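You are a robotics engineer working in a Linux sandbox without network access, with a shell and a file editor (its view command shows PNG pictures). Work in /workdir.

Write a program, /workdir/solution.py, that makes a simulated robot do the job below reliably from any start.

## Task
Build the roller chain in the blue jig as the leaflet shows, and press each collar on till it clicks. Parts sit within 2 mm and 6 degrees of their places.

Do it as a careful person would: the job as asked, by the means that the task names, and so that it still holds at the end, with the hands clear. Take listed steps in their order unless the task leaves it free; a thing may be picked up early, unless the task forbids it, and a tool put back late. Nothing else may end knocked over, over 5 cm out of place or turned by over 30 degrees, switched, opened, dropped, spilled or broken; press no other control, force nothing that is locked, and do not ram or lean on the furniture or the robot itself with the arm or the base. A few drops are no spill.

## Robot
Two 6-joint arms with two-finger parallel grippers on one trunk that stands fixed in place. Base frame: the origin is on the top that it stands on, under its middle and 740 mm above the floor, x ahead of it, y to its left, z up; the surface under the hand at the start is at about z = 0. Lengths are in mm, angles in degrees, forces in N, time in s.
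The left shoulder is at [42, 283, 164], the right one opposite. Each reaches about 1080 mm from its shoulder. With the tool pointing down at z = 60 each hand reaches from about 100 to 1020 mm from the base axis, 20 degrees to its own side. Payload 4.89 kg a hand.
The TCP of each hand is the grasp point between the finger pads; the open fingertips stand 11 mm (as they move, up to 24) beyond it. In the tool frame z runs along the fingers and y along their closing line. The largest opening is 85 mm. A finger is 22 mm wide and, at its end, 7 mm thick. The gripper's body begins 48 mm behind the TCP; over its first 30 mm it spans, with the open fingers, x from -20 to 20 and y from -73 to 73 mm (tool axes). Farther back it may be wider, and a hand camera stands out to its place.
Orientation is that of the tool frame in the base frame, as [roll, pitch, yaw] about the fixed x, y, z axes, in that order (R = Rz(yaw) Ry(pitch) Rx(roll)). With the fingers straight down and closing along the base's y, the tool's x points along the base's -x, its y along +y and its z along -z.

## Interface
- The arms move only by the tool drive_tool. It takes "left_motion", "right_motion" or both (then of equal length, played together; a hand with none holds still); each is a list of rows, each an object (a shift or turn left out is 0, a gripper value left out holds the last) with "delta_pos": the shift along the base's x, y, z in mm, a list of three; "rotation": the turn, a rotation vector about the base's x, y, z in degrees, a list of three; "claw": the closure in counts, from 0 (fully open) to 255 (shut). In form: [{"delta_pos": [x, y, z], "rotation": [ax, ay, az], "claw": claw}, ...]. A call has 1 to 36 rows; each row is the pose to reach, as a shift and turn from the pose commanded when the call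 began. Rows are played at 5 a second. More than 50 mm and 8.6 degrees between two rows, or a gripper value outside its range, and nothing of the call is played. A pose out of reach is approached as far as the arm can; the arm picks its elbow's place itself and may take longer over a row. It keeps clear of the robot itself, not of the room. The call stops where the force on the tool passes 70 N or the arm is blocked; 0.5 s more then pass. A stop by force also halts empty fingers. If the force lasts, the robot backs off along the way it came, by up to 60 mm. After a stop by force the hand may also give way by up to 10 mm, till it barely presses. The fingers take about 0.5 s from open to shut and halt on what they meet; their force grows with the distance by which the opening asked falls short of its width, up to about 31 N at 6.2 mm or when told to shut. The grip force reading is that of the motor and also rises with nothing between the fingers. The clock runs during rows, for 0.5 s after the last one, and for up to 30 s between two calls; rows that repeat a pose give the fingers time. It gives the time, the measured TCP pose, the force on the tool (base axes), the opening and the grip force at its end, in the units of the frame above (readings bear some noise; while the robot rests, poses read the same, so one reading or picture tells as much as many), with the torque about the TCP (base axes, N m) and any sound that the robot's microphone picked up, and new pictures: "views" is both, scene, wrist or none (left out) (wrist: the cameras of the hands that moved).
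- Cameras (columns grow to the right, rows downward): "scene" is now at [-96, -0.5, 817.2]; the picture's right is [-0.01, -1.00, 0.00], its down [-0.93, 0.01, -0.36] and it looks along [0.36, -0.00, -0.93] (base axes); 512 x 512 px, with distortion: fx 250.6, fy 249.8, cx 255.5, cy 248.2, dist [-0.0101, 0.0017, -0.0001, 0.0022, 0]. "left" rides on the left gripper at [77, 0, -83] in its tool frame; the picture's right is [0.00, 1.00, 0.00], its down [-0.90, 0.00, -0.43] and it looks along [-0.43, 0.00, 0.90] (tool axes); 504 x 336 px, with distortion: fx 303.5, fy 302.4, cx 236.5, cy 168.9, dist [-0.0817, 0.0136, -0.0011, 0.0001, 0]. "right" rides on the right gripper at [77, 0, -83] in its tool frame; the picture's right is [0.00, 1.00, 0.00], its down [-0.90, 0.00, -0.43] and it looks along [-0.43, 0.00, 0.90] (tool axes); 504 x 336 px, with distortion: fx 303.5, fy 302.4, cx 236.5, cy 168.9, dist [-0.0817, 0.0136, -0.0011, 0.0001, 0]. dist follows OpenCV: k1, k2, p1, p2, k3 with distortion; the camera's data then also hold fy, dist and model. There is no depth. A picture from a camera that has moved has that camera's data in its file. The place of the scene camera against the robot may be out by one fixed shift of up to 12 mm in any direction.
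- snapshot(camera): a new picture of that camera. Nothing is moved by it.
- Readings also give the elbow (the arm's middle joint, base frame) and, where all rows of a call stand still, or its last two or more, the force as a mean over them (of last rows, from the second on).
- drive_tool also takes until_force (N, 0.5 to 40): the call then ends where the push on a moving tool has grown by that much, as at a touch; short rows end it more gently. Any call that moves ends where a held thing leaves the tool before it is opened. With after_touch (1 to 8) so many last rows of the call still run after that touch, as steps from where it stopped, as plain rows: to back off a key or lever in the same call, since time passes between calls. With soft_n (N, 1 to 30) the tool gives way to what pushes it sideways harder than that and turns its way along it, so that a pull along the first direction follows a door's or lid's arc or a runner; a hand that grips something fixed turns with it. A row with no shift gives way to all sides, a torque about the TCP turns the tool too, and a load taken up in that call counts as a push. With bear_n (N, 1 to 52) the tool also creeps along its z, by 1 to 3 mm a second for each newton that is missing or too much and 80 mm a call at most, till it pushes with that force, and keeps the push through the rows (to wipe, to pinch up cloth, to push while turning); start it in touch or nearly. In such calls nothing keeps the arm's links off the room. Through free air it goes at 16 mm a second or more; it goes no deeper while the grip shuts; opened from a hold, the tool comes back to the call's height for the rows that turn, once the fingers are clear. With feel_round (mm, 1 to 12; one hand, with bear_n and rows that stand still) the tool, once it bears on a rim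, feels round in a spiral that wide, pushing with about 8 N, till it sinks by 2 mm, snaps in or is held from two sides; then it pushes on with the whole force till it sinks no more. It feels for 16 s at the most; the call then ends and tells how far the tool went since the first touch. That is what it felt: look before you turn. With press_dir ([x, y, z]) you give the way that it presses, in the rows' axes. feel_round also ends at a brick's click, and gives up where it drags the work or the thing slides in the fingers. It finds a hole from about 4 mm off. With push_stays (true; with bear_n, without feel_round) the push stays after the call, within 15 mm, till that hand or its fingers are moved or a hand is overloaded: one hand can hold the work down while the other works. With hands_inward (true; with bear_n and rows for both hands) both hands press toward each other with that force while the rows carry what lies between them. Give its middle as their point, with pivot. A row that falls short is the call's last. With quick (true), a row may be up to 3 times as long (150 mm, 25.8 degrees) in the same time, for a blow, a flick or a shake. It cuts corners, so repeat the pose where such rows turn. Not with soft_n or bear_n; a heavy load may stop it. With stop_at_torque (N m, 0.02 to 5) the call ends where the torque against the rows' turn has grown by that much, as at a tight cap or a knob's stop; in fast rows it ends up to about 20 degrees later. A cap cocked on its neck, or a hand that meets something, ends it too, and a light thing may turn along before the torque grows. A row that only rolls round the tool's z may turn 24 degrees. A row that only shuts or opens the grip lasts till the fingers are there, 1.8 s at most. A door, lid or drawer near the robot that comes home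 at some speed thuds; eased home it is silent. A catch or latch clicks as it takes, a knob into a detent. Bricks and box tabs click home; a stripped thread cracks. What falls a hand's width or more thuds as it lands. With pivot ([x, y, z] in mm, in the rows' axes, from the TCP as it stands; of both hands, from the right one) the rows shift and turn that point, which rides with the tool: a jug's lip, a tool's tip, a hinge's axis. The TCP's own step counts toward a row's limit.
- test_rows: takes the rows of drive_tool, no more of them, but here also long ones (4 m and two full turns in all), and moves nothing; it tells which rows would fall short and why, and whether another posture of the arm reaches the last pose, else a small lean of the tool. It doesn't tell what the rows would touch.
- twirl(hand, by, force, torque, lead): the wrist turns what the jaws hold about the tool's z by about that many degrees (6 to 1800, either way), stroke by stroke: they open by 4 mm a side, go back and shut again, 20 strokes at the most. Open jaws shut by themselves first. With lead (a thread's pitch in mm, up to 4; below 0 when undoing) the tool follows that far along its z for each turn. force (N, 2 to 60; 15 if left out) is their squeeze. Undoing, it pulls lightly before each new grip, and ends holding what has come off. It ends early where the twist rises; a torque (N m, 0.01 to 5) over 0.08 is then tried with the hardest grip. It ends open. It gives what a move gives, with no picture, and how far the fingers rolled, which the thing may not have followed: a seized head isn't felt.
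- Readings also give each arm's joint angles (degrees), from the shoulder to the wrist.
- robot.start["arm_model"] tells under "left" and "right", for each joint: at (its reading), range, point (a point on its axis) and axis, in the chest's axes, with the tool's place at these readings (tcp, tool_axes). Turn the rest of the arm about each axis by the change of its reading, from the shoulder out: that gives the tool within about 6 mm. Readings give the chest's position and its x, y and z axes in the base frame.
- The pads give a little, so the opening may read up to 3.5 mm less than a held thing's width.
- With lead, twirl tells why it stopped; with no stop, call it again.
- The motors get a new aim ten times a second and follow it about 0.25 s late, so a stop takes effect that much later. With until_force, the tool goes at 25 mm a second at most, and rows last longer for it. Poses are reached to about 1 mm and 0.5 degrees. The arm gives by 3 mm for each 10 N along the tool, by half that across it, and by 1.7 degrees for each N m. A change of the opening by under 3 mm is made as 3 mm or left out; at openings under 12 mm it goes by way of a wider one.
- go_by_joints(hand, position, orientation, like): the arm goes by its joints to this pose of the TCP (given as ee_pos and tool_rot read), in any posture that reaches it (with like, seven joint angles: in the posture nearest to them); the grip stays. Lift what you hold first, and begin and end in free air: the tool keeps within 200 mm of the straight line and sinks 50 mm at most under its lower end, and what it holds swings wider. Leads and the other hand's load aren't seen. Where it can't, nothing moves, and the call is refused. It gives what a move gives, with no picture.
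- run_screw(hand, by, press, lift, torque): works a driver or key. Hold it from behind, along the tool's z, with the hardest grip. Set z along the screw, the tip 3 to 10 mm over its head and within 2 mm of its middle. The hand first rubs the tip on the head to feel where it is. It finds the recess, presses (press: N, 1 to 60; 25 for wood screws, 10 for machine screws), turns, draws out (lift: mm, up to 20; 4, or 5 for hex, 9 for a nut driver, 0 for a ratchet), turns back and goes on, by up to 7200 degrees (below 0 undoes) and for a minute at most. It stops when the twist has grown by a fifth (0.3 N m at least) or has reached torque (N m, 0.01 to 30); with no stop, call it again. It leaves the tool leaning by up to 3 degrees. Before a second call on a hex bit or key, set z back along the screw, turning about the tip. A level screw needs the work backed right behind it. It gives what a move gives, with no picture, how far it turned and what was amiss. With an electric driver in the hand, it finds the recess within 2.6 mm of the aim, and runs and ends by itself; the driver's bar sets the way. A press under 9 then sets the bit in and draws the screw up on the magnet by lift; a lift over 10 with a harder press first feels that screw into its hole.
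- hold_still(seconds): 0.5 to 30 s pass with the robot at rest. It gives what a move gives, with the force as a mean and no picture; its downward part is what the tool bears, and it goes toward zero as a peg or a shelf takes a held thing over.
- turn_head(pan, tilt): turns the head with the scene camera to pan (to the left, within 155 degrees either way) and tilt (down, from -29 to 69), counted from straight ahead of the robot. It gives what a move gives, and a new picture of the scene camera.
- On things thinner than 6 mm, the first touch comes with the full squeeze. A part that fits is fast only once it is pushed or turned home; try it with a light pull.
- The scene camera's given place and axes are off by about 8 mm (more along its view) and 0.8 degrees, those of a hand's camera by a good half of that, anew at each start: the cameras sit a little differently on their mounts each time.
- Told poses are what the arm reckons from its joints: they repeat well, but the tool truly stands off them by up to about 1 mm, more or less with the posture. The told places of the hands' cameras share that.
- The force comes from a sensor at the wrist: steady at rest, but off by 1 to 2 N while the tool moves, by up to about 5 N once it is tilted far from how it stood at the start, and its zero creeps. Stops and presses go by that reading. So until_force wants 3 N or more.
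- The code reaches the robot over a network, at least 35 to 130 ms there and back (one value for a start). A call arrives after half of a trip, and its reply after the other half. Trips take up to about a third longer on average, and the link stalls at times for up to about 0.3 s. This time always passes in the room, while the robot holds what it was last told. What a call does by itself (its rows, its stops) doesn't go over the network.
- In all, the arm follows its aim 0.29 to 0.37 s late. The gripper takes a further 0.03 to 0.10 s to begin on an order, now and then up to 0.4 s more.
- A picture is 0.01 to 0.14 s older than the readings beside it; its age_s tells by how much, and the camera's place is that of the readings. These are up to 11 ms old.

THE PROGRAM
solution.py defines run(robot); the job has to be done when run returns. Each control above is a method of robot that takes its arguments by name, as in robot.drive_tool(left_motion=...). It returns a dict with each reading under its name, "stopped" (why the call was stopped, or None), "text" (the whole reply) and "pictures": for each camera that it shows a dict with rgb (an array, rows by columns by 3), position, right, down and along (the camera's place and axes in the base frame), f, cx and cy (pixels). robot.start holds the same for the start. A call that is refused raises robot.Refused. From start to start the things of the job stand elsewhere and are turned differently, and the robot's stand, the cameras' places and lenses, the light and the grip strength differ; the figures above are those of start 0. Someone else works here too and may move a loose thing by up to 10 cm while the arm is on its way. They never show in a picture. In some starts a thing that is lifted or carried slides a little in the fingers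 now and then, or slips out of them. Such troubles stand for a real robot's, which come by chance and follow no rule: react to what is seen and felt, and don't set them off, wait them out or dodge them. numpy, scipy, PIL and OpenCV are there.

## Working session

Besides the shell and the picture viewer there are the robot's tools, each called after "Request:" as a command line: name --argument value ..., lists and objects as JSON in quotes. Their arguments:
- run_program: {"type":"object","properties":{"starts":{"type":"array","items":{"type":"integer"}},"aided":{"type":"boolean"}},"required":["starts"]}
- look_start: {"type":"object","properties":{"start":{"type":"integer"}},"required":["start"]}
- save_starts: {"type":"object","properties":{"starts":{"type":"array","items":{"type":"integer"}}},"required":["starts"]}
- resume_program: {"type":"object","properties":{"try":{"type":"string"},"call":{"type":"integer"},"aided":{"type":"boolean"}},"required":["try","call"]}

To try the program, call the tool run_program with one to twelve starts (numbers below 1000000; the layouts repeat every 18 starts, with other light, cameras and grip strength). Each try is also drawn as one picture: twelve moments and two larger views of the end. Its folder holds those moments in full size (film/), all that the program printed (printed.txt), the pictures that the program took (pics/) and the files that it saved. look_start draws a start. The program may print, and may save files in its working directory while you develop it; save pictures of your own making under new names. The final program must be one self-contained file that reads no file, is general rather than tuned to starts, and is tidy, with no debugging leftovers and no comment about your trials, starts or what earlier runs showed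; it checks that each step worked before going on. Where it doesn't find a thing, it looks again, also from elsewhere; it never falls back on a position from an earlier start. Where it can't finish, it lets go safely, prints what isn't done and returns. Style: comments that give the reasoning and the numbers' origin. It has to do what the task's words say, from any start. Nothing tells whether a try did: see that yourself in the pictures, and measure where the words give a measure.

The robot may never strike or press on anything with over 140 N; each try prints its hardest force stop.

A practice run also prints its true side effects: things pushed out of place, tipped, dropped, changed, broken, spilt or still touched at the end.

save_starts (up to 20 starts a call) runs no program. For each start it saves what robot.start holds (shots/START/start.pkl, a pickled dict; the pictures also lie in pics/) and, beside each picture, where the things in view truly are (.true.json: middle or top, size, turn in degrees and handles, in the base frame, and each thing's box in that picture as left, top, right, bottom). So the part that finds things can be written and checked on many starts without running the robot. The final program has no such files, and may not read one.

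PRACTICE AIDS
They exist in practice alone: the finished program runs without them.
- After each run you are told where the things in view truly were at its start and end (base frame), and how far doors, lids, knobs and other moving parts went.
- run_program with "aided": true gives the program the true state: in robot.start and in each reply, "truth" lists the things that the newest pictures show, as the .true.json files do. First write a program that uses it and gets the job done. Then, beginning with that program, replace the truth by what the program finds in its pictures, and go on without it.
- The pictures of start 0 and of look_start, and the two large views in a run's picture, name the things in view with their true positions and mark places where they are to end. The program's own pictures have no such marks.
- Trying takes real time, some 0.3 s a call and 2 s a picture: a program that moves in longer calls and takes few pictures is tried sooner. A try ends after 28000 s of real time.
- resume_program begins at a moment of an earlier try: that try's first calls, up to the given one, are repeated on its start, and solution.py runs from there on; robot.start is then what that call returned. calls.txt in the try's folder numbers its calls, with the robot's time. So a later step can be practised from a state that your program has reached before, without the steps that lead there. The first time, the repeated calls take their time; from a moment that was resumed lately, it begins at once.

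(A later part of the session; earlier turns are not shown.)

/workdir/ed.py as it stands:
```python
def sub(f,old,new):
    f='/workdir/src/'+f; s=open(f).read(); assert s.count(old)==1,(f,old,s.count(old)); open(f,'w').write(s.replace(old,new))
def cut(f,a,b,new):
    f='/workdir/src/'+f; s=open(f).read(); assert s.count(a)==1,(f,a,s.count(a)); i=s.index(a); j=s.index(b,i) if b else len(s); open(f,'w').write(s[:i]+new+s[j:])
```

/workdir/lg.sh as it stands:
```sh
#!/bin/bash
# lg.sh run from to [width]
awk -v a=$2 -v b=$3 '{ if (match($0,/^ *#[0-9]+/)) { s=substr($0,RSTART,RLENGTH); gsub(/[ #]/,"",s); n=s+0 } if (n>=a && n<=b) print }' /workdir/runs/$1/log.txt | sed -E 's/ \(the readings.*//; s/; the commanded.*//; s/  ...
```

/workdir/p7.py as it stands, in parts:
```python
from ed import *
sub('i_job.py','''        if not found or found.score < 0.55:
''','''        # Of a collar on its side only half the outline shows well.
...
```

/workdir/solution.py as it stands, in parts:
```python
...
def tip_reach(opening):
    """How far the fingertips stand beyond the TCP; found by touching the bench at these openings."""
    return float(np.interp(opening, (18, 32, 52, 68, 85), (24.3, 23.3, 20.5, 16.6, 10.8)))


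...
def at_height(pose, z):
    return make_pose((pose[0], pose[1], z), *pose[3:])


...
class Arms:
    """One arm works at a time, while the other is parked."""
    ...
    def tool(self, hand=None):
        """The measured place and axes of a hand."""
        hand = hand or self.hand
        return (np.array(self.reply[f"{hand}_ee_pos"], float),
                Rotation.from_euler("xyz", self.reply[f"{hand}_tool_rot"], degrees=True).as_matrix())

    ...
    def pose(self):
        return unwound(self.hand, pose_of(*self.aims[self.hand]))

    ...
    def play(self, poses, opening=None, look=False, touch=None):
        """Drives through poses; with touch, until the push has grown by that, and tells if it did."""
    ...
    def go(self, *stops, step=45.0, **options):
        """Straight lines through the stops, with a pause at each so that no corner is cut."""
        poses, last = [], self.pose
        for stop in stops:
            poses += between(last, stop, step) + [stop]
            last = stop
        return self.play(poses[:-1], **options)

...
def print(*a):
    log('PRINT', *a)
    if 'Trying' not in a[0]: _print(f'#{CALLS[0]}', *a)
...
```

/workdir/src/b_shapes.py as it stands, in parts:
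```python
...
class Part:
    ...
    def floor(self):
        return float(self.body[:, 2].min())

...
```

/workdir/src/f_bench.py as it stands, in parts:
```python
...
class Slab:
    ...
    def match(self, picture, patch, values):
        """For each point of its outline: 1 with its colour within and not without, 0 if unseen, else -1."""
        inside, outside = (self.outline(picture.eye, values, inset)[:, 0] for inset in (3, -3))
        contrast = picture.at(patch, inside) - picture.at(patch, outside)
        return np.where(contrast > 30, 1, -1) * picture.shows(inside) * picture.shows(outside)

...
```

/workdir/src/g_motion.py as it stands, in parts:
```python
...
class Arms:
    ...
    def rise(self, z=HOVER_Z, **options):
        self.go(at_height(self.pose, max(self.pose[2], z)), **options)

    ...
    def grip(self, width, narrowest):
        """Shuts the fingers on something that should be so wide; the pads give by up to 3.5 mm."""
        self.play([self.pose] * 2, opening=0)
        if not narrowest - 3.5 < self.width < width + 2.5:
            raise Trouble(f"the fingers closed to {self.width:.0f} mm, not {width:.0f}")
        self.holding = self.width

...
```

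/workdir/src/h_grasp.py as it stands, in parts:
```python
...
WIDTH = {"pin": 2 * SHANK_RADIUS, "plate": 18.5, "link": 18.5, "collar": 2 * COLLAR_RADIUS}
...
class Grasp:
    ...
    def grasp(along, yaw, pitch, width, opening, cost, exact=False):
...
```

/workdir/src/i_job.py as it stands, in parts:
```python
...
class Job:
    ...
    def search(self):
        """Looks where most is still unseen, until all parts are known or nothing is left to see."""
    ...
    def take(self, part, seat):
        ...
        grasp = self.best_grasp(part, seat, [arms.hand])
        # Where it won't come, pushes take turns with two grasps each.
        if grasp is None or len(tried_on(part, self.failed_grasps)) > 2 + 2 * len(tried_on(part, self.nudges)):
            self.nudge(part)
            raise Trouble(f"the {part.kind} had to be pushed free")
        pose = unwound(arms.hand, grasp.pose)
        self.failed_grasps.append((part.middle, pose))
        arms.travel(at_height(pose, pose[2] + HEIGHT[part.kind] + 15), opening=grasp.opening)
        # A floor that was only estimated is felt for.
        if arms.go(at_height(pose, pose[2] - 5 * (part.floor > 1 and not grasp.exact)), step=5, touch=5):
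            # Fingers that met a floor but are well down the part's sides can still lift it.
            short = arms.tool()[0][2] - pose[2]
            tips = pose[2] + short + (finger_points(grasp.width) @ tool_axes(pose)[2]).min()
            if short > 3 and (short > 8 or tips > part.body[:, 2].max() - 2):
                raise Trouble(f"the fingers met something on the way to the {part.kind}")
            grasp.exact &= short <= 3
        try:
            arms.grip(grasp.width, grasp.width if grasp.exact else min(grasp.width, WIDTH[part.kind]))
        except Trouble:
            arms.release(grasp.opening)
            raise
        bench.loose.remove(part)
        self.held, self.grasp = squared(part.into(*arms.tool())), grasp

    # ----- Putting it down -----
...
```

Request:
run_program --starts '[143,144,145,146,147,148,149,150,151,152,153,158]' --aided true

```text
start 143: the program ran to its end; ended at 978 s after 344 calls; force stops 1, the hardest at 70 N; side effects: none; picture: runs/041_start143/film.png
truly, at the start (base frame, mm): chain pin middle [423.0, 180.0, 22.0], turned -98.0 degrees; outer plate middle [218.0, -297.0, 18.0], turned -70.0 degrees; chain pin middle [176.0, 151.0, 22.0], turned 109.0 degrees; outer plate middle [259.0, -282.0, 18.0], turned -70.0 degrees; chain pin middle [162.0, -64.0, 22.0], turned -90.0 degrees; outer plate middle [300.0, -267.0, 18.0], turned -70.0 degrees; chain pin middle [393.0, -39.0, 22.0], turned 8.0 degrees; outer plate middle [341.0, -251.0, 18.0], turned -70.0 degrees; roller link middle [99.0, 172.0, 10.0], turned 58.0 degrees; roller link middle [358.0, -129.0, 10.0], turned -59.0 degrees; roller link middle [407.0, -406.0, 10.0], turned -18.0 degrees; collar middle [304.0,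 -5.0, 8.0], turned 88.0 degrees; collar middle [298.0, 239.0, 17.0], turned 113.0 degrees; collar middle [154.0, -6.0, 5.0], turned 11.0 degrees; collar middle [243.0, 219.0, 17.0], turned -104.0 degrees; leaflet middle [553.0, -63.0, 133.0], turned -94.0 degrees
truly, at the end (base frame, mm): outer plate middle [265.0, 10.0, 40.0], turned -90.0 degrees; outer plate middle [265.0, 10.0, 16.0], turned -90.0 degrees; chain pin middle [265.0, 35.0, 32.0], turned -90.0 degrees; outer plate middle [265.0, -90.0, 40.0], turned 90.0 degrees; outer plate middle [265.0, -90.0, 16.0], turned -90.0 degrees; roller link middle [265.0, -40.0, 28.0], turned 90.0 degrees; roller link middle [265.0, -140.0, 28.0], turned -90.0 degrees; roller link middle [265.0, 60.0, 28.0], turned -90.0 degrees; collar middle [265.0, -115.0, 47.0], turned -157.0 degrees; collar middle [265.0, -15.0, 47.0], turned 111.0 degrees; collar middle [265.0, -65.0, 47.0], turned 12.0 degrees; collar middle [265.0, 35.0, 47.0], turned -104.0 degrees
#344 The chain is built, and every collar clicked.
time 978.0 calls 344

start 144: the program ran to its end; ended at 561 s after 206 calls; force stops 0; side effects: none; picture: runs/041_start144/film.png
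truly, at the start (base frame, mm): outer plate middle [273.0, -297.0, 18.0], turned -77.0 degrees; outer plate middle [316.0, -287.0, 18.0], turned -77.0 degrees; outer plate middle [359.0, -277.0, 18.0], turned -77.0 degrees; outer plate middle [402.0, -267.0, 18.0], turned -77.0 degrees; roller link middle [162.0, -185.0, 10.0], turned -51.0 degrees; roller link middle [182.0, -3.0, 10.0], turned -48.0 degrees; roller link middle [51.0, -227.0, 10.0], turned -54.0 degrees; collar middle [402.0, -65.0, 5.0], turned -98.0 degrees; leaflet middle [571.0, -7.0, 133.0], turned -95.0 degrees; plate rest middle [338.0, -282.0, 8.0], turned -77.0 degrees; leaflet middle [629.0, 520.0, 133.0], turned -90.0 degrees; sanding pad middle [375.0, 385.0, 13.0]; white pin board middle [315.0, 205.0, 9.0], turned -90.0 degrees
truly, at the end (base frame, mm): chain pin middle [265.0, 35.0, 32.0], turned -149.0 degrees; outer plate middle [265.0, 9.0, 40.0], turned -90.0 degrees; chain pin middle [265.0, -65.0, 32.0], turned -155.0 degrees; outer plate middle [265.0, -90.0, 16.0], turned -90.0 degrees; chain pin middle [265.0, -15.0, 32.0], turned 30.0 degrees; outer plate middle [265.0, 10.0, 16.0], turned -90.0 degrees; outer plate middle [265.0, -90.0, 40.0], turned -90.0 degrees; roller link middle [265.0, -40.0, 28.0], turned -90.0 degrees; roller link middle [265.0, -140.0, 28.0], turned -90.0 degrees; roller link middle [265.0, 60.0, 28.0], turned -89.0 degrees; collar middle [265.0, -65.0, 47.0], turned -99.0 degrees; collar middle [265.0, 35.0, 47.0], turned 131.0 degrees; collar middle [265.0, -115.0, 47.0], turned 3.0 degrees; collar middle [265.0, -15.0, 47.0], turned 46.0 degrees
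#206 The chain is built, and every collar clicked.
time 560.5 calls 206

start 145: the program ran to its end; ended at 742 s after 257 calls; force stops 0; side effects: none; picture: runs/041_start145/film.png
truly, at the start (base frame, mm): outer plate middle [225.0, -306.0, 18.0], turned -82.0 degrees; outer plate middle [269.0, -300.0, 18.0], turned -82.0 degrees; outer plate middle [312.0, -294.0, 18.0], turned -82.0 degrees; outer plate middle [356.0, -289.0, 18.0], turned -82.0 degrees; roller link middle [69.0, 134.0, 10.0], turned -57.0 degrees; roller link middle [496.0, 211.0, 10.0], turned -26.0 degrees; roller link middle [386.0, 91.0, 10.0], turned 122.0 degrees; leaflet middle [553.0, -61.0, 133.0], turned -88.0 degrees; white pin board middle [315.0, 205.0, 9.0], turned -90.0 degrees; sanding pad middle [375.0, 385.0, 13.0]; leaflet middle [629.0, 520.0, 133.0], turned -90.0 degrees; dish middle [268.0, 390.0, 8.0], turned -90.0 degrees; case lid middle [375.0, 505.0, 17.0], turned -90.0 degrees
truly, at the end (base frame, mm): chain pin middle [265.0, 35.0, 32.0], turned -159.0 degrees; outer plate middle [265.0, -90.0, 40.0], turned -90.0 degrees; outer plate middle [265.0, -90.0, 16.0], turned -90.0 degrees; chain pin middle [265.0, -65.0, 32.0], turned -42.0 degrees; outer plate middle [265.0, 10.0, 16.0], turned -90.0 degrees; chain pin middle [265.0, -15.0, 32.0], turned 41.0 degrees; outer plate middle [266.0, 10.0, 40.0], turned -90.0 degrees; roller link middle [265.0, -140.0, 28.0], turned -90.0 degrees; roller link middle [265.0, 60.0, 28.0], turned -90.0 degrees; roller link middle [265.0, -40.0, 28.0], turned 90.0 degrees; collar middle [266.0, 34.0, 47.0], turned -58.0 degrees; collar middle [265.0, -65.0, 47.0], turned -148.0 degrees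; collar middle [265.0, -15.0, 47.0], turned -51.0 degrees; collar middle [265.0, -115.0, 47.0], turned 73.0 degrees
#257 The chain is built, and every collar clicked.
time 741.6 calls 257

start 146: the program ran to its end; ended at 862 s after 283 calls; force stops 0; side effects: none; picture: runs/041_start146/film.png
truly, at the start (base frame, mm): chain pin middle [333.0, 9.0, 22.0], turned 26.0 degrees; chain pin middle [413.0, -40.0, 22.0], turned -116.0 degrees; outer plate middle [209.0, -301.0, 18.0], turned -99.0 degrees; chain pin middle [390.0, 24.0, 22.0], turned 27.0 degrees; outer plate middle [252.0, -308.0, 18.0], turned -99.0 degrees; outer plate middle [295.0, -315.0, 18.0], turned -99.0 degrees; roller link middle [120.0, -22.0, 10.0], turned 5.0 degrees; roller link middle [456.0, -293.0, 10.0], turned -169.0 degrees; roller link middle [328.0, -171.0, 10.0], turned 169.0 degrees; collar middle [344.0, 131.0, 5.0], turned -10.0 degrees; collar middle [499.0, 212.0, 5.0], turned 99.0 degrees; leaflet middle [539.0, -40.0, 133.0], turned -90.0 degrees; plate rest middle [230.0, -305.0, 8.0], turned -99.0 degrees; white pin board middle [315.0, 205.0, 9.0], turned -90.0 degrees
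truly, at the end (base frame, mm): chain pin middle [265.0, -65.0, 32.0], turned 26.0 degrees; outer plate middle [265.0, 10.0, 40.0], turned -90.0 degrees; outer plate middle [265.0, 10.0, 16.0], turned -90.0 degrees; chain pin middle [265.0, -15.0, 32.0], turned 28.0 degrees; outer plate middle [265.0, -90.0, 40.0], turned 90.0 degrees; chain pin middle [265.0, 35.0, 32.0], turned -143.0 degrees; outer plate middle [265.0, -90.0, 16.0], turned -90.0 degrees; roller link middle [265.0, -40.0, 28.0], turned 90.0 degrees; roller link middle [265.0, 60.0, 28.0], turned -89.0 degrees; roller link middle [265.0, -140.0, 28.0], turned -91.0 degrees; collar middle [265.0, -65.0, 47.0], turned -69.0 degrees; collar middle [265.0, -115.0, 47.0], turned 122.0 degrees; collar middle [265.0, -15.0, 47.0], turned -11.0 degrees; collar middle [265.0, 35.0, 47.0], turned 99.0 degrees
#283 The chain is built, and every collar clicked.
time 861.8 calls 283

start 147: the program ran to its end; ended at 750 s after 252 calls; force stops 0; side effects: none; picture: runs/041_start147/film.png
truly, at the start (base frame, mm): chain pin middle [491.0, 52.0, 22.0], turned 0.0 degrees; chain pin middle [326.0, -172.0, 22.0], turned 95.0 degrees; chain pin middle [387.0, -198.0, 22.0], turned -119.0 degrees; outer plate middle [302.0, -380.0, 18.0], turned -90.0 degrees; chain pin middle [155.0, -29.0, 22.0], turned -108.0 degrees; outer plate middle [346.0, -380.0, 18.0], turned -90.0 degrees; roller link middle [383.0, -94.0, 10.0], turned -53.0 degrees; roller link middle [177.0, -251.0, 10.0], turned 45.0 degrees; roller link middle [363.0, -5.0, 10.0], turned -1.0 degrees; collar middle [199.0, -173.0, 5.0], turned 83.0 degrees; collar middle [422.0, 175.0, 5.0], turned -50.0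 degrees; leaflet middle [564.0, -195.0, 133.0], turned -81.0 degrees; plate rest middle [280.0, -380.0, 8.0], turned -90.0 degrees; white pin board middle [315.0, 105.0, 9.0], turned -90.0 degrees; sanding pad middle [375.0, 285.0, 13.0]
truly, at the end (base frame, mm): chain pin middle [265.0, -65.0, 32.0], turned -13.0 degrees; outer plate middle [265.0, -90.0, 40.0], turned -90.0 degrees; outer plate middle [265.0, -191.0, 40.0], turned -90.0 degrees; chain pin middle [265.0, -165.0, 32.0], turned -90.0 degrees; outer plate middle [265.0, -90.0, 16.0], turned -90.0 degrees; chain pin middle [265.0, -115.0, 32.0], turned -123.0 degrees; outer plate middle [265.0, -190.0, 16.0], turned -90.0 degrees; roller link middle [265.0, -40.0, 28.0], turned -90.0 degrees; roller link middle [265.0, -141.0, 28.0], turned 90.0 degrees; roller link middle [265.0, -240.0, 28.0], turned -90.0 degrees; collar middle [265.0, -165.0, 47.0], turned 82.0 degrees; collar middle [265.0, -115.0, 47.0], turned -49.0 degrees; collar middle [265.0, -65.0, 47.0], turned -116.0 degrees; collar middle [265.0, -215.0, 47.0], turned 71.0 degrees
#252 The chain is built, and every collar clicked.
time 749.6 calls 252

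start 148: the program ran to its end; ended at 942 s after 319 calls; force stops 0; side effects: none; picture: runs/041_start148/film.png
truly, at the start (base frame, mm): chain pin middle [345.0, 269.0, 22.0], turned -55.0 degrees; outer plate middle [158.0, -289.0, 18.0], turned -92.0 degrees; chain pin middle [156.0, 258.0, 22.0], turned 76.0 degrees; outer plate middle [202.0, -290.0, 18.0], turned -92.0 degrees; chain pin middle [481.0, 216.0, 22.0], turned -33.0 degrees; outer plate middle [246.0, -291.0, 18.0], turned -92.0 degrees; outer plate middle [290.0, -293.0, 18.0], turned -92.0 degrees; roller link middle [97.0, -109.0, 10.0], turned 96.0 degrees; roller link middle [370.0, -40.0, 10.0], turned 175.0 degrees; roller link middle [467.0, -382.0, 10.0], turned -70.0 degrees; collar middle [202.0, 170.0, 5.0], turned -153.0 degrees; collar middle [130.0, -11.0, 5.0], turned 152.0 degrees; leaflet middle [572.0, -95.0, 133.0], turned -100.0 degrees; leaflet middle [629.0, 520.0, 133.0], turned -90.0 degrees; sanding pad middle [375.0, 385.0, 13.0]; white pin board middle [315.0, 205.0, 9.0], turned -90.0 degrees
truly, at the end (base frame, mm): chain pin middle [266.0, 35.0, 32.0], turned -55.0 degrees; outer plate middle [266.0, 10.0, 40.0], turned -91.0 degrees; chain pin middle [265.0, -65.0, 32.0], turned 79.0 degrees; outer plate middle [265.0, 10.0, 16.0], turned -90.0 degrees; chain pin middle [265.0, -15.0, 32.0], turned -33.0 degrees; outer plate middle [265.0, -91.0, 40.0], turned -90.0 degrees; outer plate middle [265.0, -90.0, 16.0], turned -90.0 degrees; roller link middle [265.0, -41.0, 28.0], turned 90.0 degrees; roller link middle [265.0, -140.0, 28.0], turned 89.0 degrees; roller link middle [265.0, 60.0, 28.0], turned -89.0 degrees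; collar middle [265.0, -65.0, 47.0], turned -168.0 degrees; collar middle [265.0, -115.0, 47.0], turned -49.0 degrees; collar middle [265.0, -15.0, 47.0], turned -3.0 degrees; collar middle [266.0, 35.0, 47.0], turned 138.0 degrees
#319 The chain is built, and every collar clicked.
time 942.5 calls 319

start 149: the program ran to its end; ended at 735 s after 270 calls; force stops 1, the hardest at 97 N; side effects: none; picture: runs/041_start149/film.png
truly, at the start (base frame, mm): outer plate middle [231.0, -399.0, 18.0], turned -100.0 degrees; outer plate middle [275.0, -406.0, 18.0], turned -100.0 degrees; chain pin middle [472.0, 61.0, 22.0], turned -54.0 degrees; outer plate middle [318.0, -414.0, 18.0], turned -100.0 degrees; outer plate middle [361.0, -421.0, 18.0], turned -100.0 degrees; roller link middle [350.0, 11.0, 10.0], turned 154.0 degrees; roller link middle [68.0, -83.0, 10.0], turned -129.0 degrees; roller link middle [373.0, -147.0, 10.0], turned -10.0 degrees; collar middle [269.0, -129.0, 19.0], turned -68.0 degrees; collar middle [263.0, -216.0, 19.0], turned -137.0 degrees; collar middle [334.0, -196.0, 5.0], turned -134.0 degrees; plate rest middle [296.0, -410.0, 8.0], turned -100.0 degrees; leaflet middle [550.0, -198.0, 133.0], turned -88.0 degrees; white pin board middle [315.0, 105.0, 9.0], turned -90.0 degrees
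truly, at the end (base frame, mm): outer plate middle [266.0, -90.0, 40.0], turned -90.0 degrees; chain pin middle [265.0, -165.0, 32.0], turned 142.0 degrees; outer plate middle [265.0, -191.0, 40.0], turned -90.0 degrees; chain pin middle [265.0, -65.0, 32.0], turned -54.0 degrees; outer plate middle [265.0, -90.0, 16.0], turned -90.0 degrees; chain pin middle [265.0, -115.0, 32.0], turned -110.0 degrees; outer plate middle [265.0, -190.0, 16.0], turned -90.0 degrees; roller link middle [265.0, -240.0, 28.0], turned 90.0 degrees; roller link middle [265.0, -40.0, 28.0], turned -89.0 degrees; roller link middle [265.0, -141.0, 28.0], turned -90.0 degrees; collar middle [265.0, -215.0, 47.0], turned -71.0 degrees; collar middle [265.0, -65.0, 47.0], turned -135.0 degrees; collar middle [265.0, -115.0, 47.0], turned 20.0 degrees; collar middle [265.0, -165.0, 47.0], turned -135.0 degrees
#270 The chain is built, and every collar clicked.
time 735.1 calls 270

start 150: the program ran to its end; ended at 859 s after 286 calls; force stops 0; side effects: none; picture: runs/041_start150/film.png
truly, at the start (base frame, mm): chain pin middle [355.0, -145.0, 22.0], turned -35.0 degrees; outer plate middle [229.0, -350.0, 18.0], turned -94.0 degrees; outer plate middle [273.0, -353.0, 18.0], turned -94.0 degrees; chain pin middle [151.0, 187.0, 22.0], turned -165.0 degrees; outer plate middle [317.0, -357.0, 18.0], turned -94.0 degrees; roller link middle [369.0, -6.0, 10.0], turned -84.0 degrees; roller link middle [383.0, -243.0, 10.0], turned 94.0 degrees; roller link middle [316.0, -241.0, 10.0], turned -107.0 degrees; collar middle [463.0, 210.0, 5.0], turned 70.0 degrees; collar middle [204.0, 231.0, 5.0], turned 72.0 degrees; leaflet middle [576.0, -107.0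, 133.0], turned -77.0 degrees; white pin board middle [315.0, 155.0, 9.0], turned -90.0 degrees; sanding pad middle [375.0, 335.0, 13.0]; leaflet middle [629.0, 470.0, 133.0], turned -90.0 degrees; plate rest middle [251.0, -352.0, 8.0], turned -94.0 degrees; dish middle [268.0, 340.0, 8.0], turned -90.0 degrees
truly, at the end (base frame, mm): chain pin middle [265.0, -115.0, 32.0], turned -35.0 degrees; outer plate middle [265.0, -40.0, 40.0], turned -90.0 degrees; chain pin middle [265.0, -165.0, 32.0], turned -54.0 degrees; outer plate middle [265.0, -40.0, 16.0], turned -90.0 degrees; chain pin middle [265.0, -65.0, 32.0], turned -52.0 degrees; outer plate middle [265.0, -140.0, 40.0], turned -90.0 degrees; chain pin middle [265.0, -15.0, 32.0], turned -166.0 degrees; outer plate middle [266.0, -140.0, 16.0], turned -90.0 degrees; roller link middle [265.0, -90.0, 28.0], turned -90.0 degrees; roller link middle [265.0, -190.0, 28.0], turned 90.0 degrees; roller link middle [265.0, 10.0, 28.0], turned -89.0 degrees; collar middle [265.0, -65.0, 47.0], turned 71.0 degrees; collar middle [265.0, -165.0, 47.0], turned -112.0 degrees; collar middle [265.0, -115.0, 47.0], turned 68.0 degrees
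#286 The chain is built, and every collar clicked.
time 858.7 calls 286

start 151: the program ran to its end; ended at 770 s after 263 calls; force stops 1, the hardest at 70 N; side effects: none; picture: runs/041_start151/film.png
truly, at the start (base frame, mm): chain pin middle [303.0, 261.0, 22.0], turned 12.0 degrees; outer plate middle [350.0, -298.0, 18.0], turned -72.0 degrees; chain pin middle [181.0, 139.0, 22.0], turned -96.0 degrees; outer plate middle [392.0, -285.0, 18.0], turned -72.0 degrees; chain pin middle [370.0, -83.0, 22.0], turned 165.0 degrees; outer plate middle [434.0, -271.0, 18.0], turned -72.0 degrees; chain pin middle [191.0, 268.0, 22.0], turned 35.0 degrees; outer plate middle [475.0, -257.0, 18.0], turned -72.0 degrees; roller link middle [100.0, 49.0, 10.0], turned -7.0 degrees; roller link middle [361.0, 89.0, 10.0], turned -170.0 degrees; roller link middle [164.0, -32.0, 10.0], turned -41.0 degrees; collar middle [421.0, 255.0, 5.0], turned -148.0 degrees; leaflet middle [568.0, 37.0, 133.0], turned -90.0 degrees; leaflet middle [629.0, 520.0, 133.0], turned -90.0 degrees; sanding pad middle [375.0, 385.0, 13.0]; case lid middle [375.0, 505.0, 17.0], turned -90.0 degrees
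truly, at the end (base frame, mm): chain pin middle [265.0, 35.0, 32.0], turned 11.0 degrees; outer plate middle [266.0, 10.0, 40.0], turned -90.0 degrees; chain pin middle [265.0, -65.0, 32.0], turned -98.0 degrees; outer plate middle [266.0, 10.0, 16.0], turned -90.0 degrees; outer plate middle [265.0, -90.0, 16.0], turned -90.0 degrees; chain pin middle [265.0, -15.0, 32.0], turned 34.0 degrees; outer plate middle [266.0, -90.0, 40.0], turned -90.0 degrees; roller link middle [265.0, 60.0, 28.0], turned -90.0 degrees; roller link middle [265.0, -140.0, 28.0], turned -90.0 degrees; roller link middle [266.0, -40.0, 28.0], turned -90.0 degrees; collar middle [265.0, 35.0, 47.0], turned 8.0 degrees; collar middle [265.0, -15.0, 47.0], turned -148.0 degrees; collar middle [265.0, -115.0, 47.0], turned -161.0 degrees; collar middle [265.0, -65.0, 47.0], turned -146.0 degrees
#263 The chain is built, and every collar clicked.
time 770.1 calls 263

start 152: the program ran to its end; ended at 684 s after 243 calls; force stops 0; side effects: none; picture: runs/041_start152/film.png
truly, at the start (base frame, mm): chain pin middle [183.0, -94.0, 22.0], turned 82.0 degrees; outer plate middle [246.0, -360.0, 18.0], turned -63.0 degrees; chain pin middle [166.0, 186.0, 22.0], turned -65.0 degrees; outer plate middle [285.0, -340.0, 18.0], turned -63.0 degrees; chain pin middle [388.0, 109.0, 22.0], turned -142.0 degrees; outer plate middle [324.0, -320.0, 18.0], turned -63.0 degrees; chain pin middle [405.0, 269.0, 22.0], turned 86.0 degrees; outer plate middle [364.0, -300.0, 18.0], turned -63.0 degrees; roller link middle [501.0, 233.0, 10.0], turned 77.0 degrees; roller link middle [365.0, -39.0, 10.0], turned 79.0 degrees; roller link middle [187.0, 0.0, 10.0],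 turned -112.0 degrees; collar middle [394.0, 62.0, 5.0], turned 128.0 degrees; collar middle [193.0, 79.0, 5.0], turned 7.0 degrees; leaflet middle [585.0, -53.0, 133.0], turned -86.0 degrees; white pin board middle [315.0, 205.0, 9.0], turned -90.0 degrees; sanding pad middle [375.0, 385.0, 13.0]
truly, at the end (base frame, mm): chain pin middle [265.0, 35.0, 32.0], turned 82.0 degrees; outer plate middle [265.0, 10.0, 16.0], turned -90.0 degrees; chain pin middle [265.0, -65.0, 32.0], turned -64.0 degrees; outer plate middle [265.0, -90.0, 16.0], turned -90.0 degrees; outer plate middle [265.0, -90.0, 40.0], turned -90.0 degrees; chain pin middle [265.0, -15.0, 32.0], turned 85.0 degrees; outer plate middle [265.0, 10.0, 40.0], turned -90.0 degrees; roller link middle [265.0, 60.0, 28.0], turned 91.0 degrees; roller link middle [265.0, -40.0, 28.0], turned 90.0 degrees; roller link middle [265.0, -140.0, 28.0], turned -90.0 degrees; collar middle [265.0, -65.0, 47.0], turned 128.0 degrees; collar middle [265.0, -15.0, 47.0], turned -116.0 degrees; collar middle [265.0, -115.0, 47.0], turned 8.0 degrees; collar middle [265.0, 35.0, 47.0], turned -6.0 degrees
#243 The chain is built, and every collar clicked.
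time 684.3 calls 243

start 153: the program ran to its end; ended at 786 s after 277 calls; force stops 0; side effects: none; picture: runs/041_start153/film.png
truly, at the start (base frame, mm): chain pin middle [211.0, 166.0, 22.0], turned 79.0 degrees; outer plate middle [259.0, -285.0, 18.0], turned -90.0 degrees; chain pin middle [310.0, -119.0, 22.0], turned -23.0 degrees; outer plate middle [303.0, -285.0, 18.0], turned -90.0 degrees; chain pin middle [180.0, 240.0, 22.0], turned -14.0 degrees; outer plate middle [347.0, -285.0, 18.0], turned -90.0 degrees; chain pin middle [391.0, 4.0, 22.0], turned -159.0 degrees; outer plate middle [391.0, -285.0, 18.0], turned -90.0 degrees; roller link middle [366.0, -158.0, 10.0], turned 1.0 degrees; roller link middle [297.0, -398.0, 10.0], turned 145.0 degrees; roller link middle [189.0, -285.0, 10.0], turned 51.0 degrees; collar middle [271.0, -84.0, 19.0], turned -73.0 degrees; collar middle [141.0, -21.0, 5.0], turned 73.0 degrees; collar middle [249.0, 114.0, 19.0], turned 78.0 degrees; leaflet middle [570.0, -87.0, 133.0], turned -79.0 degrees; plate rest middle [325.0, -285.0, 8.0], turned -90.0 degrees
truly, at the end (base frame, mm): outer plate middle [265.0, -90.0, 16.0], turned -90.0 degrees; chain pin middle [265.0, 35.0, 32.0], turned -24.0 degrees; outer plate middle [265.0, 10.0, 16.0], turned -90.0 degrees; chain pin middle [265.0, -65.0, 32.0], turned -14.0 degrees; outer plate middle [265.0, -91.0, 40.0], turned -90.0 degrees; chain pin middle [265.0, -15.0, 32.0], turned -161.0 degrees; outer plate middle [266.0, 10.0, 40.0], turned -90.0 degrees; roller link middle [265.0, -41.0, 28.0], turned 90.0 degrees; roller link middle [265.0, -140.0, 28.0], turned 90.0 degrees; roller link middle [265.0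, 60.0, 28.0], turned 90.0 degrees; collar middle [265.0, -15.0, 47.0], turned 45.0 degrees; collar middle [265.0, -65.0, 47.0], turned -73.0 degrees; collar middle [266.0, 35.0, 47.0], turned 73.0 degrees; collar middle [265.0, -115.0, 47.0], turned 78.0 degrees
#277 The chain is built, and every collar clicked.
time 786.2 calls 277

start 158: the program ran to its end; ended at 815 s after 279 calls; force stops 0; side effects: none; picture: runs/041_start158/film.png
truly, at the start (base frame, mm): outer plate middle [189.0, -303.0, 18.0], turned -100.0 degrees; outer plate middle [232.0, -311.0, 18.0], turned -100.0 degrees; outer plate middle [276.0, -319.0, 18.0], turned -100.0 degrees; roller link middle [364.0, -193.0, 10.0], turned -118.0 degrees; roller link middle [362.0, -75.0, 10.0], turned 157.0 degrees; roller link middle [516.0, -308.0, 10.0], turned -178.0 degrees; collar middle [392.0, -24.0, 5.0], turned -162.0 degrees; leaflet middle [571.0, 18.0, 133.0], turned -81.0 degrees; plate rest middle [211.0, -307.0, 8.0], turned -100.0 degrees; white pin board middle [315.0, 205.0, 9.0], turned -90.0 degrees
truly, at the end (base frame, mm): chain pin middle [265.0, -65.0, 32.0], turned 135.0 degrees; outer plate middle [265.0, 10.0, 40.0], turned -90.0 degrees; chain pin middle [265.0, -15.0, 32.0], turned 117.0 degrees; outer plate middle [265.0, -90.0, 40.0], turned -90.0 degrees; chain pin middle [265.0, 35.0, 32.0], turned -73.0 degrees; outer plate middle [265.0, 10.0, 16.0], turned -90.0 degrees; outer plate middle [265.0, -90.0, 16.0], turned -89.0 degrees; roller link middle [265.0, -40.0, 28.0], turned -90.0 degrees; roller link middle [265.0, -140.0, 28.0], turned 90.0 degrees; roller link middle [265.0, 60.0, 28.0], turned -89.0 degrees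; collar middle [265.0, -65.0, 47.0], turned -14.0 degrees; collar middle [265.0, -15.0, 47.0], turned -162.0 degrees; collar middle [265.0, -115.0, 47.0], turned 175.0 degrees; collar middle [265.0, 35.0, 47.0], turned -45.0 degrees
#279 The chain is built, and every collar clicked.
time 815.0 calls 279
```

```bash
cd /workdir; for s in 143 149 151; do n=$(grep -E "passed its limit" runs/041_start$s/log.txt | head -1 | awk '{print substr($1,2)}'); echo "== $s $n"; ./lg.sh 041_start$s $((n-4)) $((n+2)) 220 | grep -v "look_at"; done; grep -h "passed its limit" runs/041_start149/calls.txt | cut -c1-600
```

```text
== 143 105
   #101 t313 l n5 [282.6, -156.7, 189.7] y-112 w85.2   PIC
   #102 t318 l n6 [282, -156.4, 90.1] y-142 w85.2   PIC
#102 measure  -> plate[282, -156, 19.4] y157 l14 s0.87
   #103 t324 l n9 [282.5, -154.7, 47.6] y-113 w85.2
   #104 t325 l n7 [282.6, -154.6, 26.8] y-113 w85.2 F[1.2, 0.6, 2] TOUCH
   #105 t326 l n4 [282.4, -153, 37.3] y-113 w42.5  TOUCH  stopped in row 3 (left hand): the force on the tool passed its limit at 70 N
   #106 t328 l n4 [282.4, -152.9, 37.3] y-114 w85.2
#106 take (plate[281.9, -157.5, 16.7] y158 l16 s0.91, None) RAISED Trouble('stopped in row 3 (left hand): the force on the tool passed its limit at 70 N
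PRINT Trying again, as stopped in row 3 (left hand): the force on the tool passed its limit at 70 N
   #107 t330 l n4 [282.4, -153.1, 90] y-114 w85.2
#107 handiest ((plate[282, -156, 19.4] y157 l14 s0.87), None) -> plate[282, -156, 19.4] y157 l14 s0.87
== 149 35
   #31 t125 r n7 [268.5, -129.5, 189.6] y-90 w26.8   PIC
   #32 t130 r n5 [268.5, -131.7, 90] y-90 w26.8   PIC
#32 measure  -> collar[268.1, -128.4, 18.5] y0 s0.95
   #33 t134 r n5 [268.3, -128.7, 64.2] y-90 w26.8
   #34 t136 r n8 [268.3, -128.6, 38] y-90 w26.8 F[-0.3, 0.2, 0.7] TOUCH
   #35 t137 r n4 [269.2, -129, 38.7] y-90 w16.8  TOUCH  stopped in row 1 (right hand): the force on the tool passed its limit at 97 N
   #36 t139 r n4 [269.3, -128.9, 38.2] y-90 w26.4
#36 take (collar[268.8, -129.6, 8.5] y0 s1.00, None) RAISED Trouble('stopped in row 1 (right hand): the force on the tool passed its limit at 97 N
PRINT Trying again, as stopped in row 1 (right hand): the force on the tool passed its limit at 97 N
   #37 t140 r n4 [268.9, -128.4, 87.9] y-90 w26.8
#37 handiest ((collar[268.1, -128.4, 18.5] y0 s0.95), None) -> collar[268.1, -128.4, 18.5] y0 s0.95
== 151 79
   #75 t236 r n11 [475.3, -257, 189.9] y-72 w30.8   PIC
   #76 t240 r n5 [475.3, -256.7, 89.6] y-72 w30.8   PIC
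#76 measure  -> plate[475.6, -256.2, 18.2] y108 s0.92
   #77 t244 r n3 [475.4, -256.5, 58.8] y-72 w30.8
   #78 t246 r n6 [476, -256.4, 39.4] y-72 w30.8 F[0.2, -0.1, -0.4]
   #79 t247 r n4 [475.5, -256.7, 40.3] y-72 w18.5  TOUCH  stopped in row 1 (right hand): the force on the tool passed its limit at 70 N
   #80 t248 r n4 [475.6, -256.7, 40.2] y-72 w31.2
#80 take (plate[475.5, -256.4, 18.2] y-72 s0.96, plate[-50, 0, 16.2] y0 s1.00) RAISED Trouble('stopped in row 1 (right hand): the force on the tool passed its limit at 70 N
PRINT Trying again, as stopped in row 1 (right hand): the force on the tool passed its limit at 70 N
   #81 t250 r n4 [475.6, -256.6, 90.1] y-72 w31.2
#81 handiest ((plate[392.3, -284, 18.2] y-72 s0.89, plate[433.7, -270.4, 18.2] y-72 s0.91, plate[350.4, -298.2, 18.2] y-72 s0.87, plate[475.6, -256.2, 18.2] y108 s0.92), plate[-50, 0, 16.2] y0 s1.00) -> plate[433.7, -270
```

```bash
cd /workdir && cat > exp_tail.py <<'E'

def run(robot):
    arms = Arms(robot); arms.hand = 'right'
    rng = np.random.default_rng(1)
    top = arms.pose.copy(); opening = arms.width
    plate = opening > 29
    width = 18.5 if plate else 17.0
    z = 39.8 if plate else 40.1
    swing = tip_reach(width) - tip_reach(opening)
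    for mode in ('old', 'new', 'old', 'new'):
        out = []
        for k in range(14):
            p = top + np.r_[rng.uniform(-0.7, 0.7, 2) * (k > 0), 0, 0, 0]
            arms.go(at_height(p, z + 6), opening=opening)
            if mode == 'old':
                t = arms.go(at_height(p, z - (0 if plate else 5)), step=5, touch=5)
            else:
                t = arms.go(at_height(p, z - swing - (1.5 if plate else 5)), step=5, touch=5)
            z0 = arms.tool()[0][2]
            if mode == 'new':
                arms.go(at_height(arms.pose, z0 + swing + 0.3))
            z1 = arms.tool()[0][2]; note = ''
            try: arms.play([arms.pose] * 2, opening=0)
            except Trouble as e: note = str(e)[60:90]
            out.append(f"{'T' if t else '-'}{z0:.1f}>{z1:.1f}>{arms.tool()[0][2]:.1f} w{arms.width:.1f} F{arms.reply['right_wrist_force'][2]} {note}")
            arms.play([arms.pose] * 2, opening=opening)
        print(mode, ' | '.join(out))
E
cat src/[a-g]_*.py exp_tail.py > solution.py; python3 -m py_compile solution.py; sed -n 74,80p runs/041_start151/calls.txt | cut -c1-150; sed -n 31,36p runs/041_start149/calls.txt | cut -c1-150
```

```text
74 233.0 s drive_tool
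75 236.4 s drive_tool
76 240.4 s drive_tool
77 244.1 s drive_tool
78 246.0 s drive_tool
79 247.0 s drive_tool
80 248.5 s drive_tool
31 125.1 s drive_tool
32 130.3 s drive_tool
33 134.1 s drive_tool
34 136.2 s drive_tool
35 136.8 s drive_tool
36 138.7 s drive_tool
```

Request:
resume_program --try "041_start151" --call 77 --aided true

```text
start 151: the program ran to its end; ended at 641 s after 252 calls; force stops 0; side effects: none; picture: runs/042_start151/film.png
truly, at the start (base frame, mm): chain pin middle [303.0, 261.0, 22.0], turned 12.0 degrees; outer plate middle [350.0, -298.0, 18.0], turned -72.0 degrees; chain pin middle [181.0, 139.0, 22.0], turned -96.0 degrees; outer plate middle [392.0, -285.0, 18.0], turned -72.0 degrees; chain pin middle [370.0, -83.0, 22.0], turned 165.0 degrees; outer plate middle [434.0, -271.0, 18.0], turned -72.0 degrees; chain pin middle [191.0, 268.0, 22.0], turned 35.0 degrees; outer plate middle [475.0, -257.0, 18.0], turned -72.0 degrees; roller link middle [100.0, 49.0, 10.0], turned -7.0 degrees; roller link middle [361.0, 89.0, 10.0], turned -170.0 degrees; roller link middle [164.0, -32.0, 10.0], turned -41.0 degrees; collar middle [421.0, 255.0, 5.0], turned -148.0 degrees; leaflet middle [568.0, 37.0, 133.0], turned -90.0 degrees; leaflet middle [629.0, 520.0, 133.0], turned -90.0 degrees; sanding pad middle [375.0, 385.0, 13.0]; case lid middle [375.0, 505.0, 17.0], turned -90.0 degrees
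truly, at the end (base frame, mm): chain pin middle [265.0, 35.0, 32.0], turned 12.0 degrees; outer plate middle [350.0, -298.0, 18.0], turned -72.0 degrees; chain pin middle [265.0, -65.0, 32.0], turned -96.0 degrees; outer plate middle [392.0, -284.0, 18.0], turned -72.0 degrees; chain pin middle [265.0, -115.0, 32.0], turned 165.0 degrees; outer plate middle [434.0, -271.0, 18.0], turned -72.0 degrees; chain pin middle [265.0, -15.0, 32.0], turned 34.0 degrees; outer plate middle [475.0, -257.0, 18.0], turned -72.0 degrees; roller link middle [100.0, 49.0, 10.0], turned -7.0 degrees; roller link middle [361.0, 89.0, 10.0], turned -170.0 degrees; roller link middle [164.0, -32.0, 10.0], turned -41.0 degrees; collar middle [421.0, 255.0, 5.0], turned -148.0 degrees; plate rest middle [413.0, -278.0, 8.0], turned -72.0 degrees; leaflet middle [568.0, 37.0, 133.0], turned -90.0 degrees
old -39.7>39.7>40.2 w18.5 F1.3  | -39.9>39.9>40.3 w18.5 F1.2  | -40.0>40.0>40.4 w18.5 F1.4  | -40.0>40.0>40.4 w18.5 F0.9  | -39.3>39.3>40.2 w18.5 F2.2  | -39.7>39.7>40.3 w18.5 F2.3  | -39.3>39.3>40.4 w18.5 F2.8  | -39.6>39.6>40.4 w18.5 F1.7  | -39.5>39.5>40.2 w18.5 F2.3  | -39.5>39.5>40.3 w18.5 F2.6  | -39.4>39.4>40.6 w18.5 F2.2  | -39.3>39.3>40.5 w18.5 F2.6  | -39.6>39.6>40.6 w18.5 F2.2  | -40.1>40.1>40.6 w18.5 F1.6 
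new T39.4>40.3>40.4 w18.5 F0.8  | T39.6>40.4>40.4 w18.5 F-0.3  | T39.4>40.5>40.4 w18.5 F0.0  | T39.3>40.3>40.4 w18.5 F-0.1  | T39.3>40.5>40.6 w18.5 F0.7  | T39.3>40.2>40.2 w18.5 F-0.5  | T39.4>40.5>40.5 w18.5 F-0.1  | T39.4>40.5>40.5 w18.5 F-0.1  | T39.3>40.2>40.2 w18.5 F-0.2  | T39.3>40.3>40.3 w18.5 F-0.4  | T39.2>40.1>40.1 w18.5 F-0.2  | T39.4>40.5>40.5 w18.5 F-0.1  | T39.5>40.3>40.3 w18.5 F-0.1  | T39.4>40.5>40.6 w18.5 F0.4 
old -39.8>39.8>40.4 w18.5 F2.6  | -40.1>40.1>40.4 w18.5 F0.9  | -40.0>40.0>40.5 w18.5 F1.6  | -39.9>39.9>40.5 w18.5 F1.7  | -39.7>39.7>40.4 w18.5 F1.9  | -39.9>39.9>40.3 w18.5 F0.8  | -39.9>39.9>40.2 w18.5 F1.4  | -39.4>39.4>40.4 w18.5 F2.1  | -39.6>39.6>40.5 w18.5 F2.1  | -39.6>39.6>40.4 w18.5 F2.4  | -39.7>39.7>40.3 w18.5 F2.4  | -39.8>39.8>40.6 w18.5 F2.7  | -39.8>39.8>40.3 w18.5 F1.8  | -39.5>39.5>40.4 w18.5 F2.9 
new T39.3>40.0>40.1 w18.5 F0.1  | T39.4>40.2>40.2 w18.5 F0.2  | T39.3>40.2>40.2 w18.5 F-0.1  | T39.3>40.5>40.6 w18.5 F-0.2  | T39.5>40.2>40.2 w18.5 F-0.1  | T39.5>40.3>40.3 w18.5 F0.0  | T39.4>40.3>40.4 w18.5 F-0.2  | T38.9>40.3>40.4 w18.5 F0.5  | T39.3>40.2>40.2 w18.5 F-0.2  | T39.4>40.2>40.3 w18.5 F-0.2  | T39.2>40.3>40.4 w18.5 F-0.4  | T39.4>40.3>40.3 w18.5 F-0.1  | T39.4>40.5>40.5 w18.5 F-0.4  | T39.2>40.3>40.3 w18.5 F0.0
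```

Request:
resume_program --try "041_start149" --call 33 --aided true

```text
start 149: the program crashed; ended at 268 s after 89 calls; force stops 2, the hardest at 128 N; side effects: none; picture: runs/043_start149/film.png
truly, at the start (base frame, mm): outer plate middle [231.0, -399.0, 18.0], turned -100.0 degrees; outer plate middle [275.0, -406.0, 18.0], turned -100.0 degrees; chain pin middle [472.0, 61.0, 22.0], turned -54.0 degrees; outer plate middle [318.0, -414.0, 18.0], turned -100.0 degrees; outer plate middle [361.0, -421.0, 18.0], turned -100.0 degrees; roller link middle [350.0, 11.0, 10.0], turned 154.0 degrees; roller link middle [68.0, -83.0, 10.0], turned -129.0 degrees; roller link middle [373.0, -147.0, 10.0], turned -10.0 degrees; collar middle [269.0, -129.0, 19.0], turned -68.0 degrees; collar middle [263.0, -216.0, 19.0], turned -137.0 degrees; collar middle [334.0, -196.0, 5.0], turned -134.0 degrees; plate rest middle [296.0, -410.0, 8.0], turned -100.0 degrees; leaflet middle [550.0, -198.0, 133.0], turned -88.0 degrees; white pin board middle [315.0, 105.0, 9.0], turned -90.0 degrees
truly, at the end (base frame, mm): chain pin middle [202.0, -115.0, 22.0], turned 179.0 degrees; outer plate middle [231.0, -399.0, 18.0], turned -100.0 degrees; chain pin middle [165.0, -142.0, 22.0], turned 142.0 degrees; outer plate middle [275.0, -406.0, 18.0], turned -100.0 degrees; chain pin middle [472.0, 61.0, 22.0], turned -54.0 degrees; outer plate middle [318.0, -414.0, 18.0], turned -100.0 degrees; roller link middle [350.0, 11.0, 10.0], turned 154.0 degrees; roller link middle [68.0, -83.0, 10.0], turned -129.0 degrees; roller link middle [373.0, -147.0, 10.0], turned -10.0 degrees; collar middle [268.0, -127.0, 19.0], turned -75.0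 degrees; white pin board middle [315.0, 105.0, 9.0], turned -90.0 degrees; leaflet middle [550.0, -198.0, 133.0], turned -88.0 degrees; plate rest middle [296.0, -410.0, 8.0], turned -100.0 degrees; dish middle [268.0, 290.0, 8.0], turned -90.0 degrees; sanding pad middle [375.0, 285.0, 13.0]
old T37.9>37.9>38.8 w16.3 F6.2 its limit at 110 N (the readin | T38.0>38.0>38.5 w16.3 F2.8  | T37.9>37.9>38.4 w16.3 F1.6  | T38.0>38.0>38.5 w16.3 F2.0  | T38.2>38.2>38.6 w16.3 F2.7  | T38.1>38.1>38.6 w16.3 F1.4  | T38.1>38.1>38.6 w16.3 F1.7  | T38.0>38.0>38.5 w16.3 F1.4  | T38.1>38.1>38.6 w16.3 F1.1  | T38.2>38.2>38.7 w16.3 F0.2  | T37.9>37.9>38.4 w16.3 F0.5  | T38.1>38.1>38.6 w16.3 F1.2  | T38.1>38.1>38.6 w16.3 F1.0  | T37.9>37.9>38.4 w16.3 F1.7 
Traceback (most recent call last):
  File "solution.py", line 1345, in run
    arms.go(at_height(arms.pose, z0 + swing + 0.3))
    ~~~~~~~^^^^^^^^^^^^^^^^^^^^^^^^^^^^^^^^^^^^^^^^
  File "solution.py", line 1251, in go
    return self.play(poses[:-1], **options)
           ~~~~~~~~~^^^^^^^^^^^^^^^^^^^^^^^
  File "solution.py", line 1242, in play
    raise Trouble(stopped or "a pose was out of reach")
<run_path>.Trouble: stopped in row 2 (right hand): the force on the tool passed its limit at 128 N (the readings are from after the stop); the commanded pose is now the measured one
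```

```bash
cd /workdir && cat > p8.py <<'E'
from ed import *
sub('g_motion.py','''        self.play([self.pose] * 2, opening=0)
''','''        # Wide fingers that miss would swing on down into the floor. They give their full force 6.2 mm short.
        self.play([self.pose] * 2, opening=narrowest - 10 if narrowest > 30 else 0)
''')
sub('i_job.py','''        # A floor that was only estimated is felt for.
        if arms.go(at_height(pose, pose[2] - 5 * (part.floor > 1 and not grasp.exact)), step=5, touch=5):
''','''        # A plate is so thin that its floor is felt for, where that was only estimated.
        unsure = part.kind == "plate" and part.floor > 1 and not grasp.exact
        if arms.go(at_height(pose, pose[2] - 5 * unsure), step=5, touch=5):
''')
sub('i_job.py','''            grasp.exact &= short <= 3
        try:
            arms.grip(grasp.width, grasp.width if grasp.exact else min(grasp.width, WIDTH[part.kind]))
''','''            grasp.exact &= short <= 3
            # The tips swing forward as they shut, which mustn't press them into that floor.
            swing = tip_reach(grasp.width) - tip_reach(grasp.opening)
            if swing > 2:
                arms.rise(arms.pose[2] + swing - 0.5)
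        try:
            # Taken by an eye or a head, a part may slide on to its waist or shank.
            arms.grip(grasp.width, max(grasp.width - 6, WIDTH[part.kind]))
''')
E
python3 p8.py; grep -n "narrowest" src/*.py; grep -hE "^#[0-9]+ take .*-> " runs/04[01]*/log.txt | grep -E "o85|o5[0-9]" | cut -c1-60 | wc -l; for r in runs/04[01]*/; do python3 - "$r" <<'E'
import sys,re
L=open(sys.argv[1]+'log.txt').read().split('\n')
for i,l in enumerate(L):
    if re.match(r'#\d+ take .*-> ',l) and 'rough' in l:
        w=float(re.search(r' w([\d.]+)',L[i-1]).group(1)); o=float(re.search(r' o([\d.]+)',l).group(1))
        if o>34 or (o>32 and w<22): print(sys.argv[1][5:],l[:50],o,w, 'SLIP' if any('Slipped' in x for x in L[i+1:i+6]) and not any('DROPPED' in x for x in L[i+1:i+6]) else '')
E
done
```

```text
src/g_motion.py:175:    def grip(self, width, narrowest):
src/g_motion.py:178:        self.play([self.pose] * 2, opening=narrowest - 10 if narrowest > 30 else 0)
src/g_motion.py:179:        if not narrowest - 3.5 < self.width < width + 2.5:
19
040_start131/ #162 take (plate[306.7, -212.1, 2.2] y95 l0 s0.98, 85.0 22.1 
040_start131/ #172 take (plate[305.3, -204.8, 2.2] y92 l0 s0.90, 85.0 74.0 
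040_start131/ #230 take (link[244.5, -49.9, 24.2] y22 l0 s0.94,  85.0 73.6 
040_start131/ #261 take (plate[231.5, -398.9, 18.2] y-100 l0 s0. 85.0 74.0 
040_start131/ #281 take (plate[210.0, -163.5, 2.2] y-95 l0 s0.92 85.0 74.0 
040_start132/ #217 take (link[315.9, -241.4, 10.2] y74 l0 s1.00, 85.0 73.6 SLIP
040_start132/ #298 take (plate[296.4, -211.9, 6.6] y-89 l40 s0.9 85.0 32.6 SLIP
040_start134/ #162 take (plate[297.4, -214.7, 2.2] y-124 l0 s0.9 85.0 74.0 
040_start134/ #171 take (plate[297.0, -214.1, 2.2] y-124 l0 s0.9 85.0 74.0 
040_start134/ #191 take (plate[323.4, -125.0, 2.2] y-104 l0 s0.9 85.0 74.0 
040_start136/ #166 take (plate[225.5, -428.0, 18.2] y-75 l0 s0.9 85.0 74.0 
040_start137/ #189 take (plate[309.2, -371.8, 2.2] y75 l0 s1.00, 85.0 74.2 
040_start137/ #275 take (link[137.1, -67.3, 11.9] y86 l90 s0.95, 85.0 74.2 SLIP
040_start137/ #307 take (plate[322.1, -308.7, 2.2] y-90 l0 s0.99 85.0 74.2 
040_start138/ #158 take (link[366.8, -197.9, 11.9] y101 l90 s0.9 85.0 73.9 
041_start147/ #161 take (plate[213.8, -379.5, 18.2] y-90 l0 s0.9 85.0 73.9 
041_start150/ #159 take (link[316.3, -241.3, 10.1] y-107 l0 s0.9 85.0 73.6 
041_start150/ #180 take (plate[304.4, -226.2, 11.9] y72 l90 s0.9 85.0 73.6 
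041_start158/ #113 take (plate[247.8, -146.8, 18.0] y84 l11 s1.0 85.0 74.1 
```

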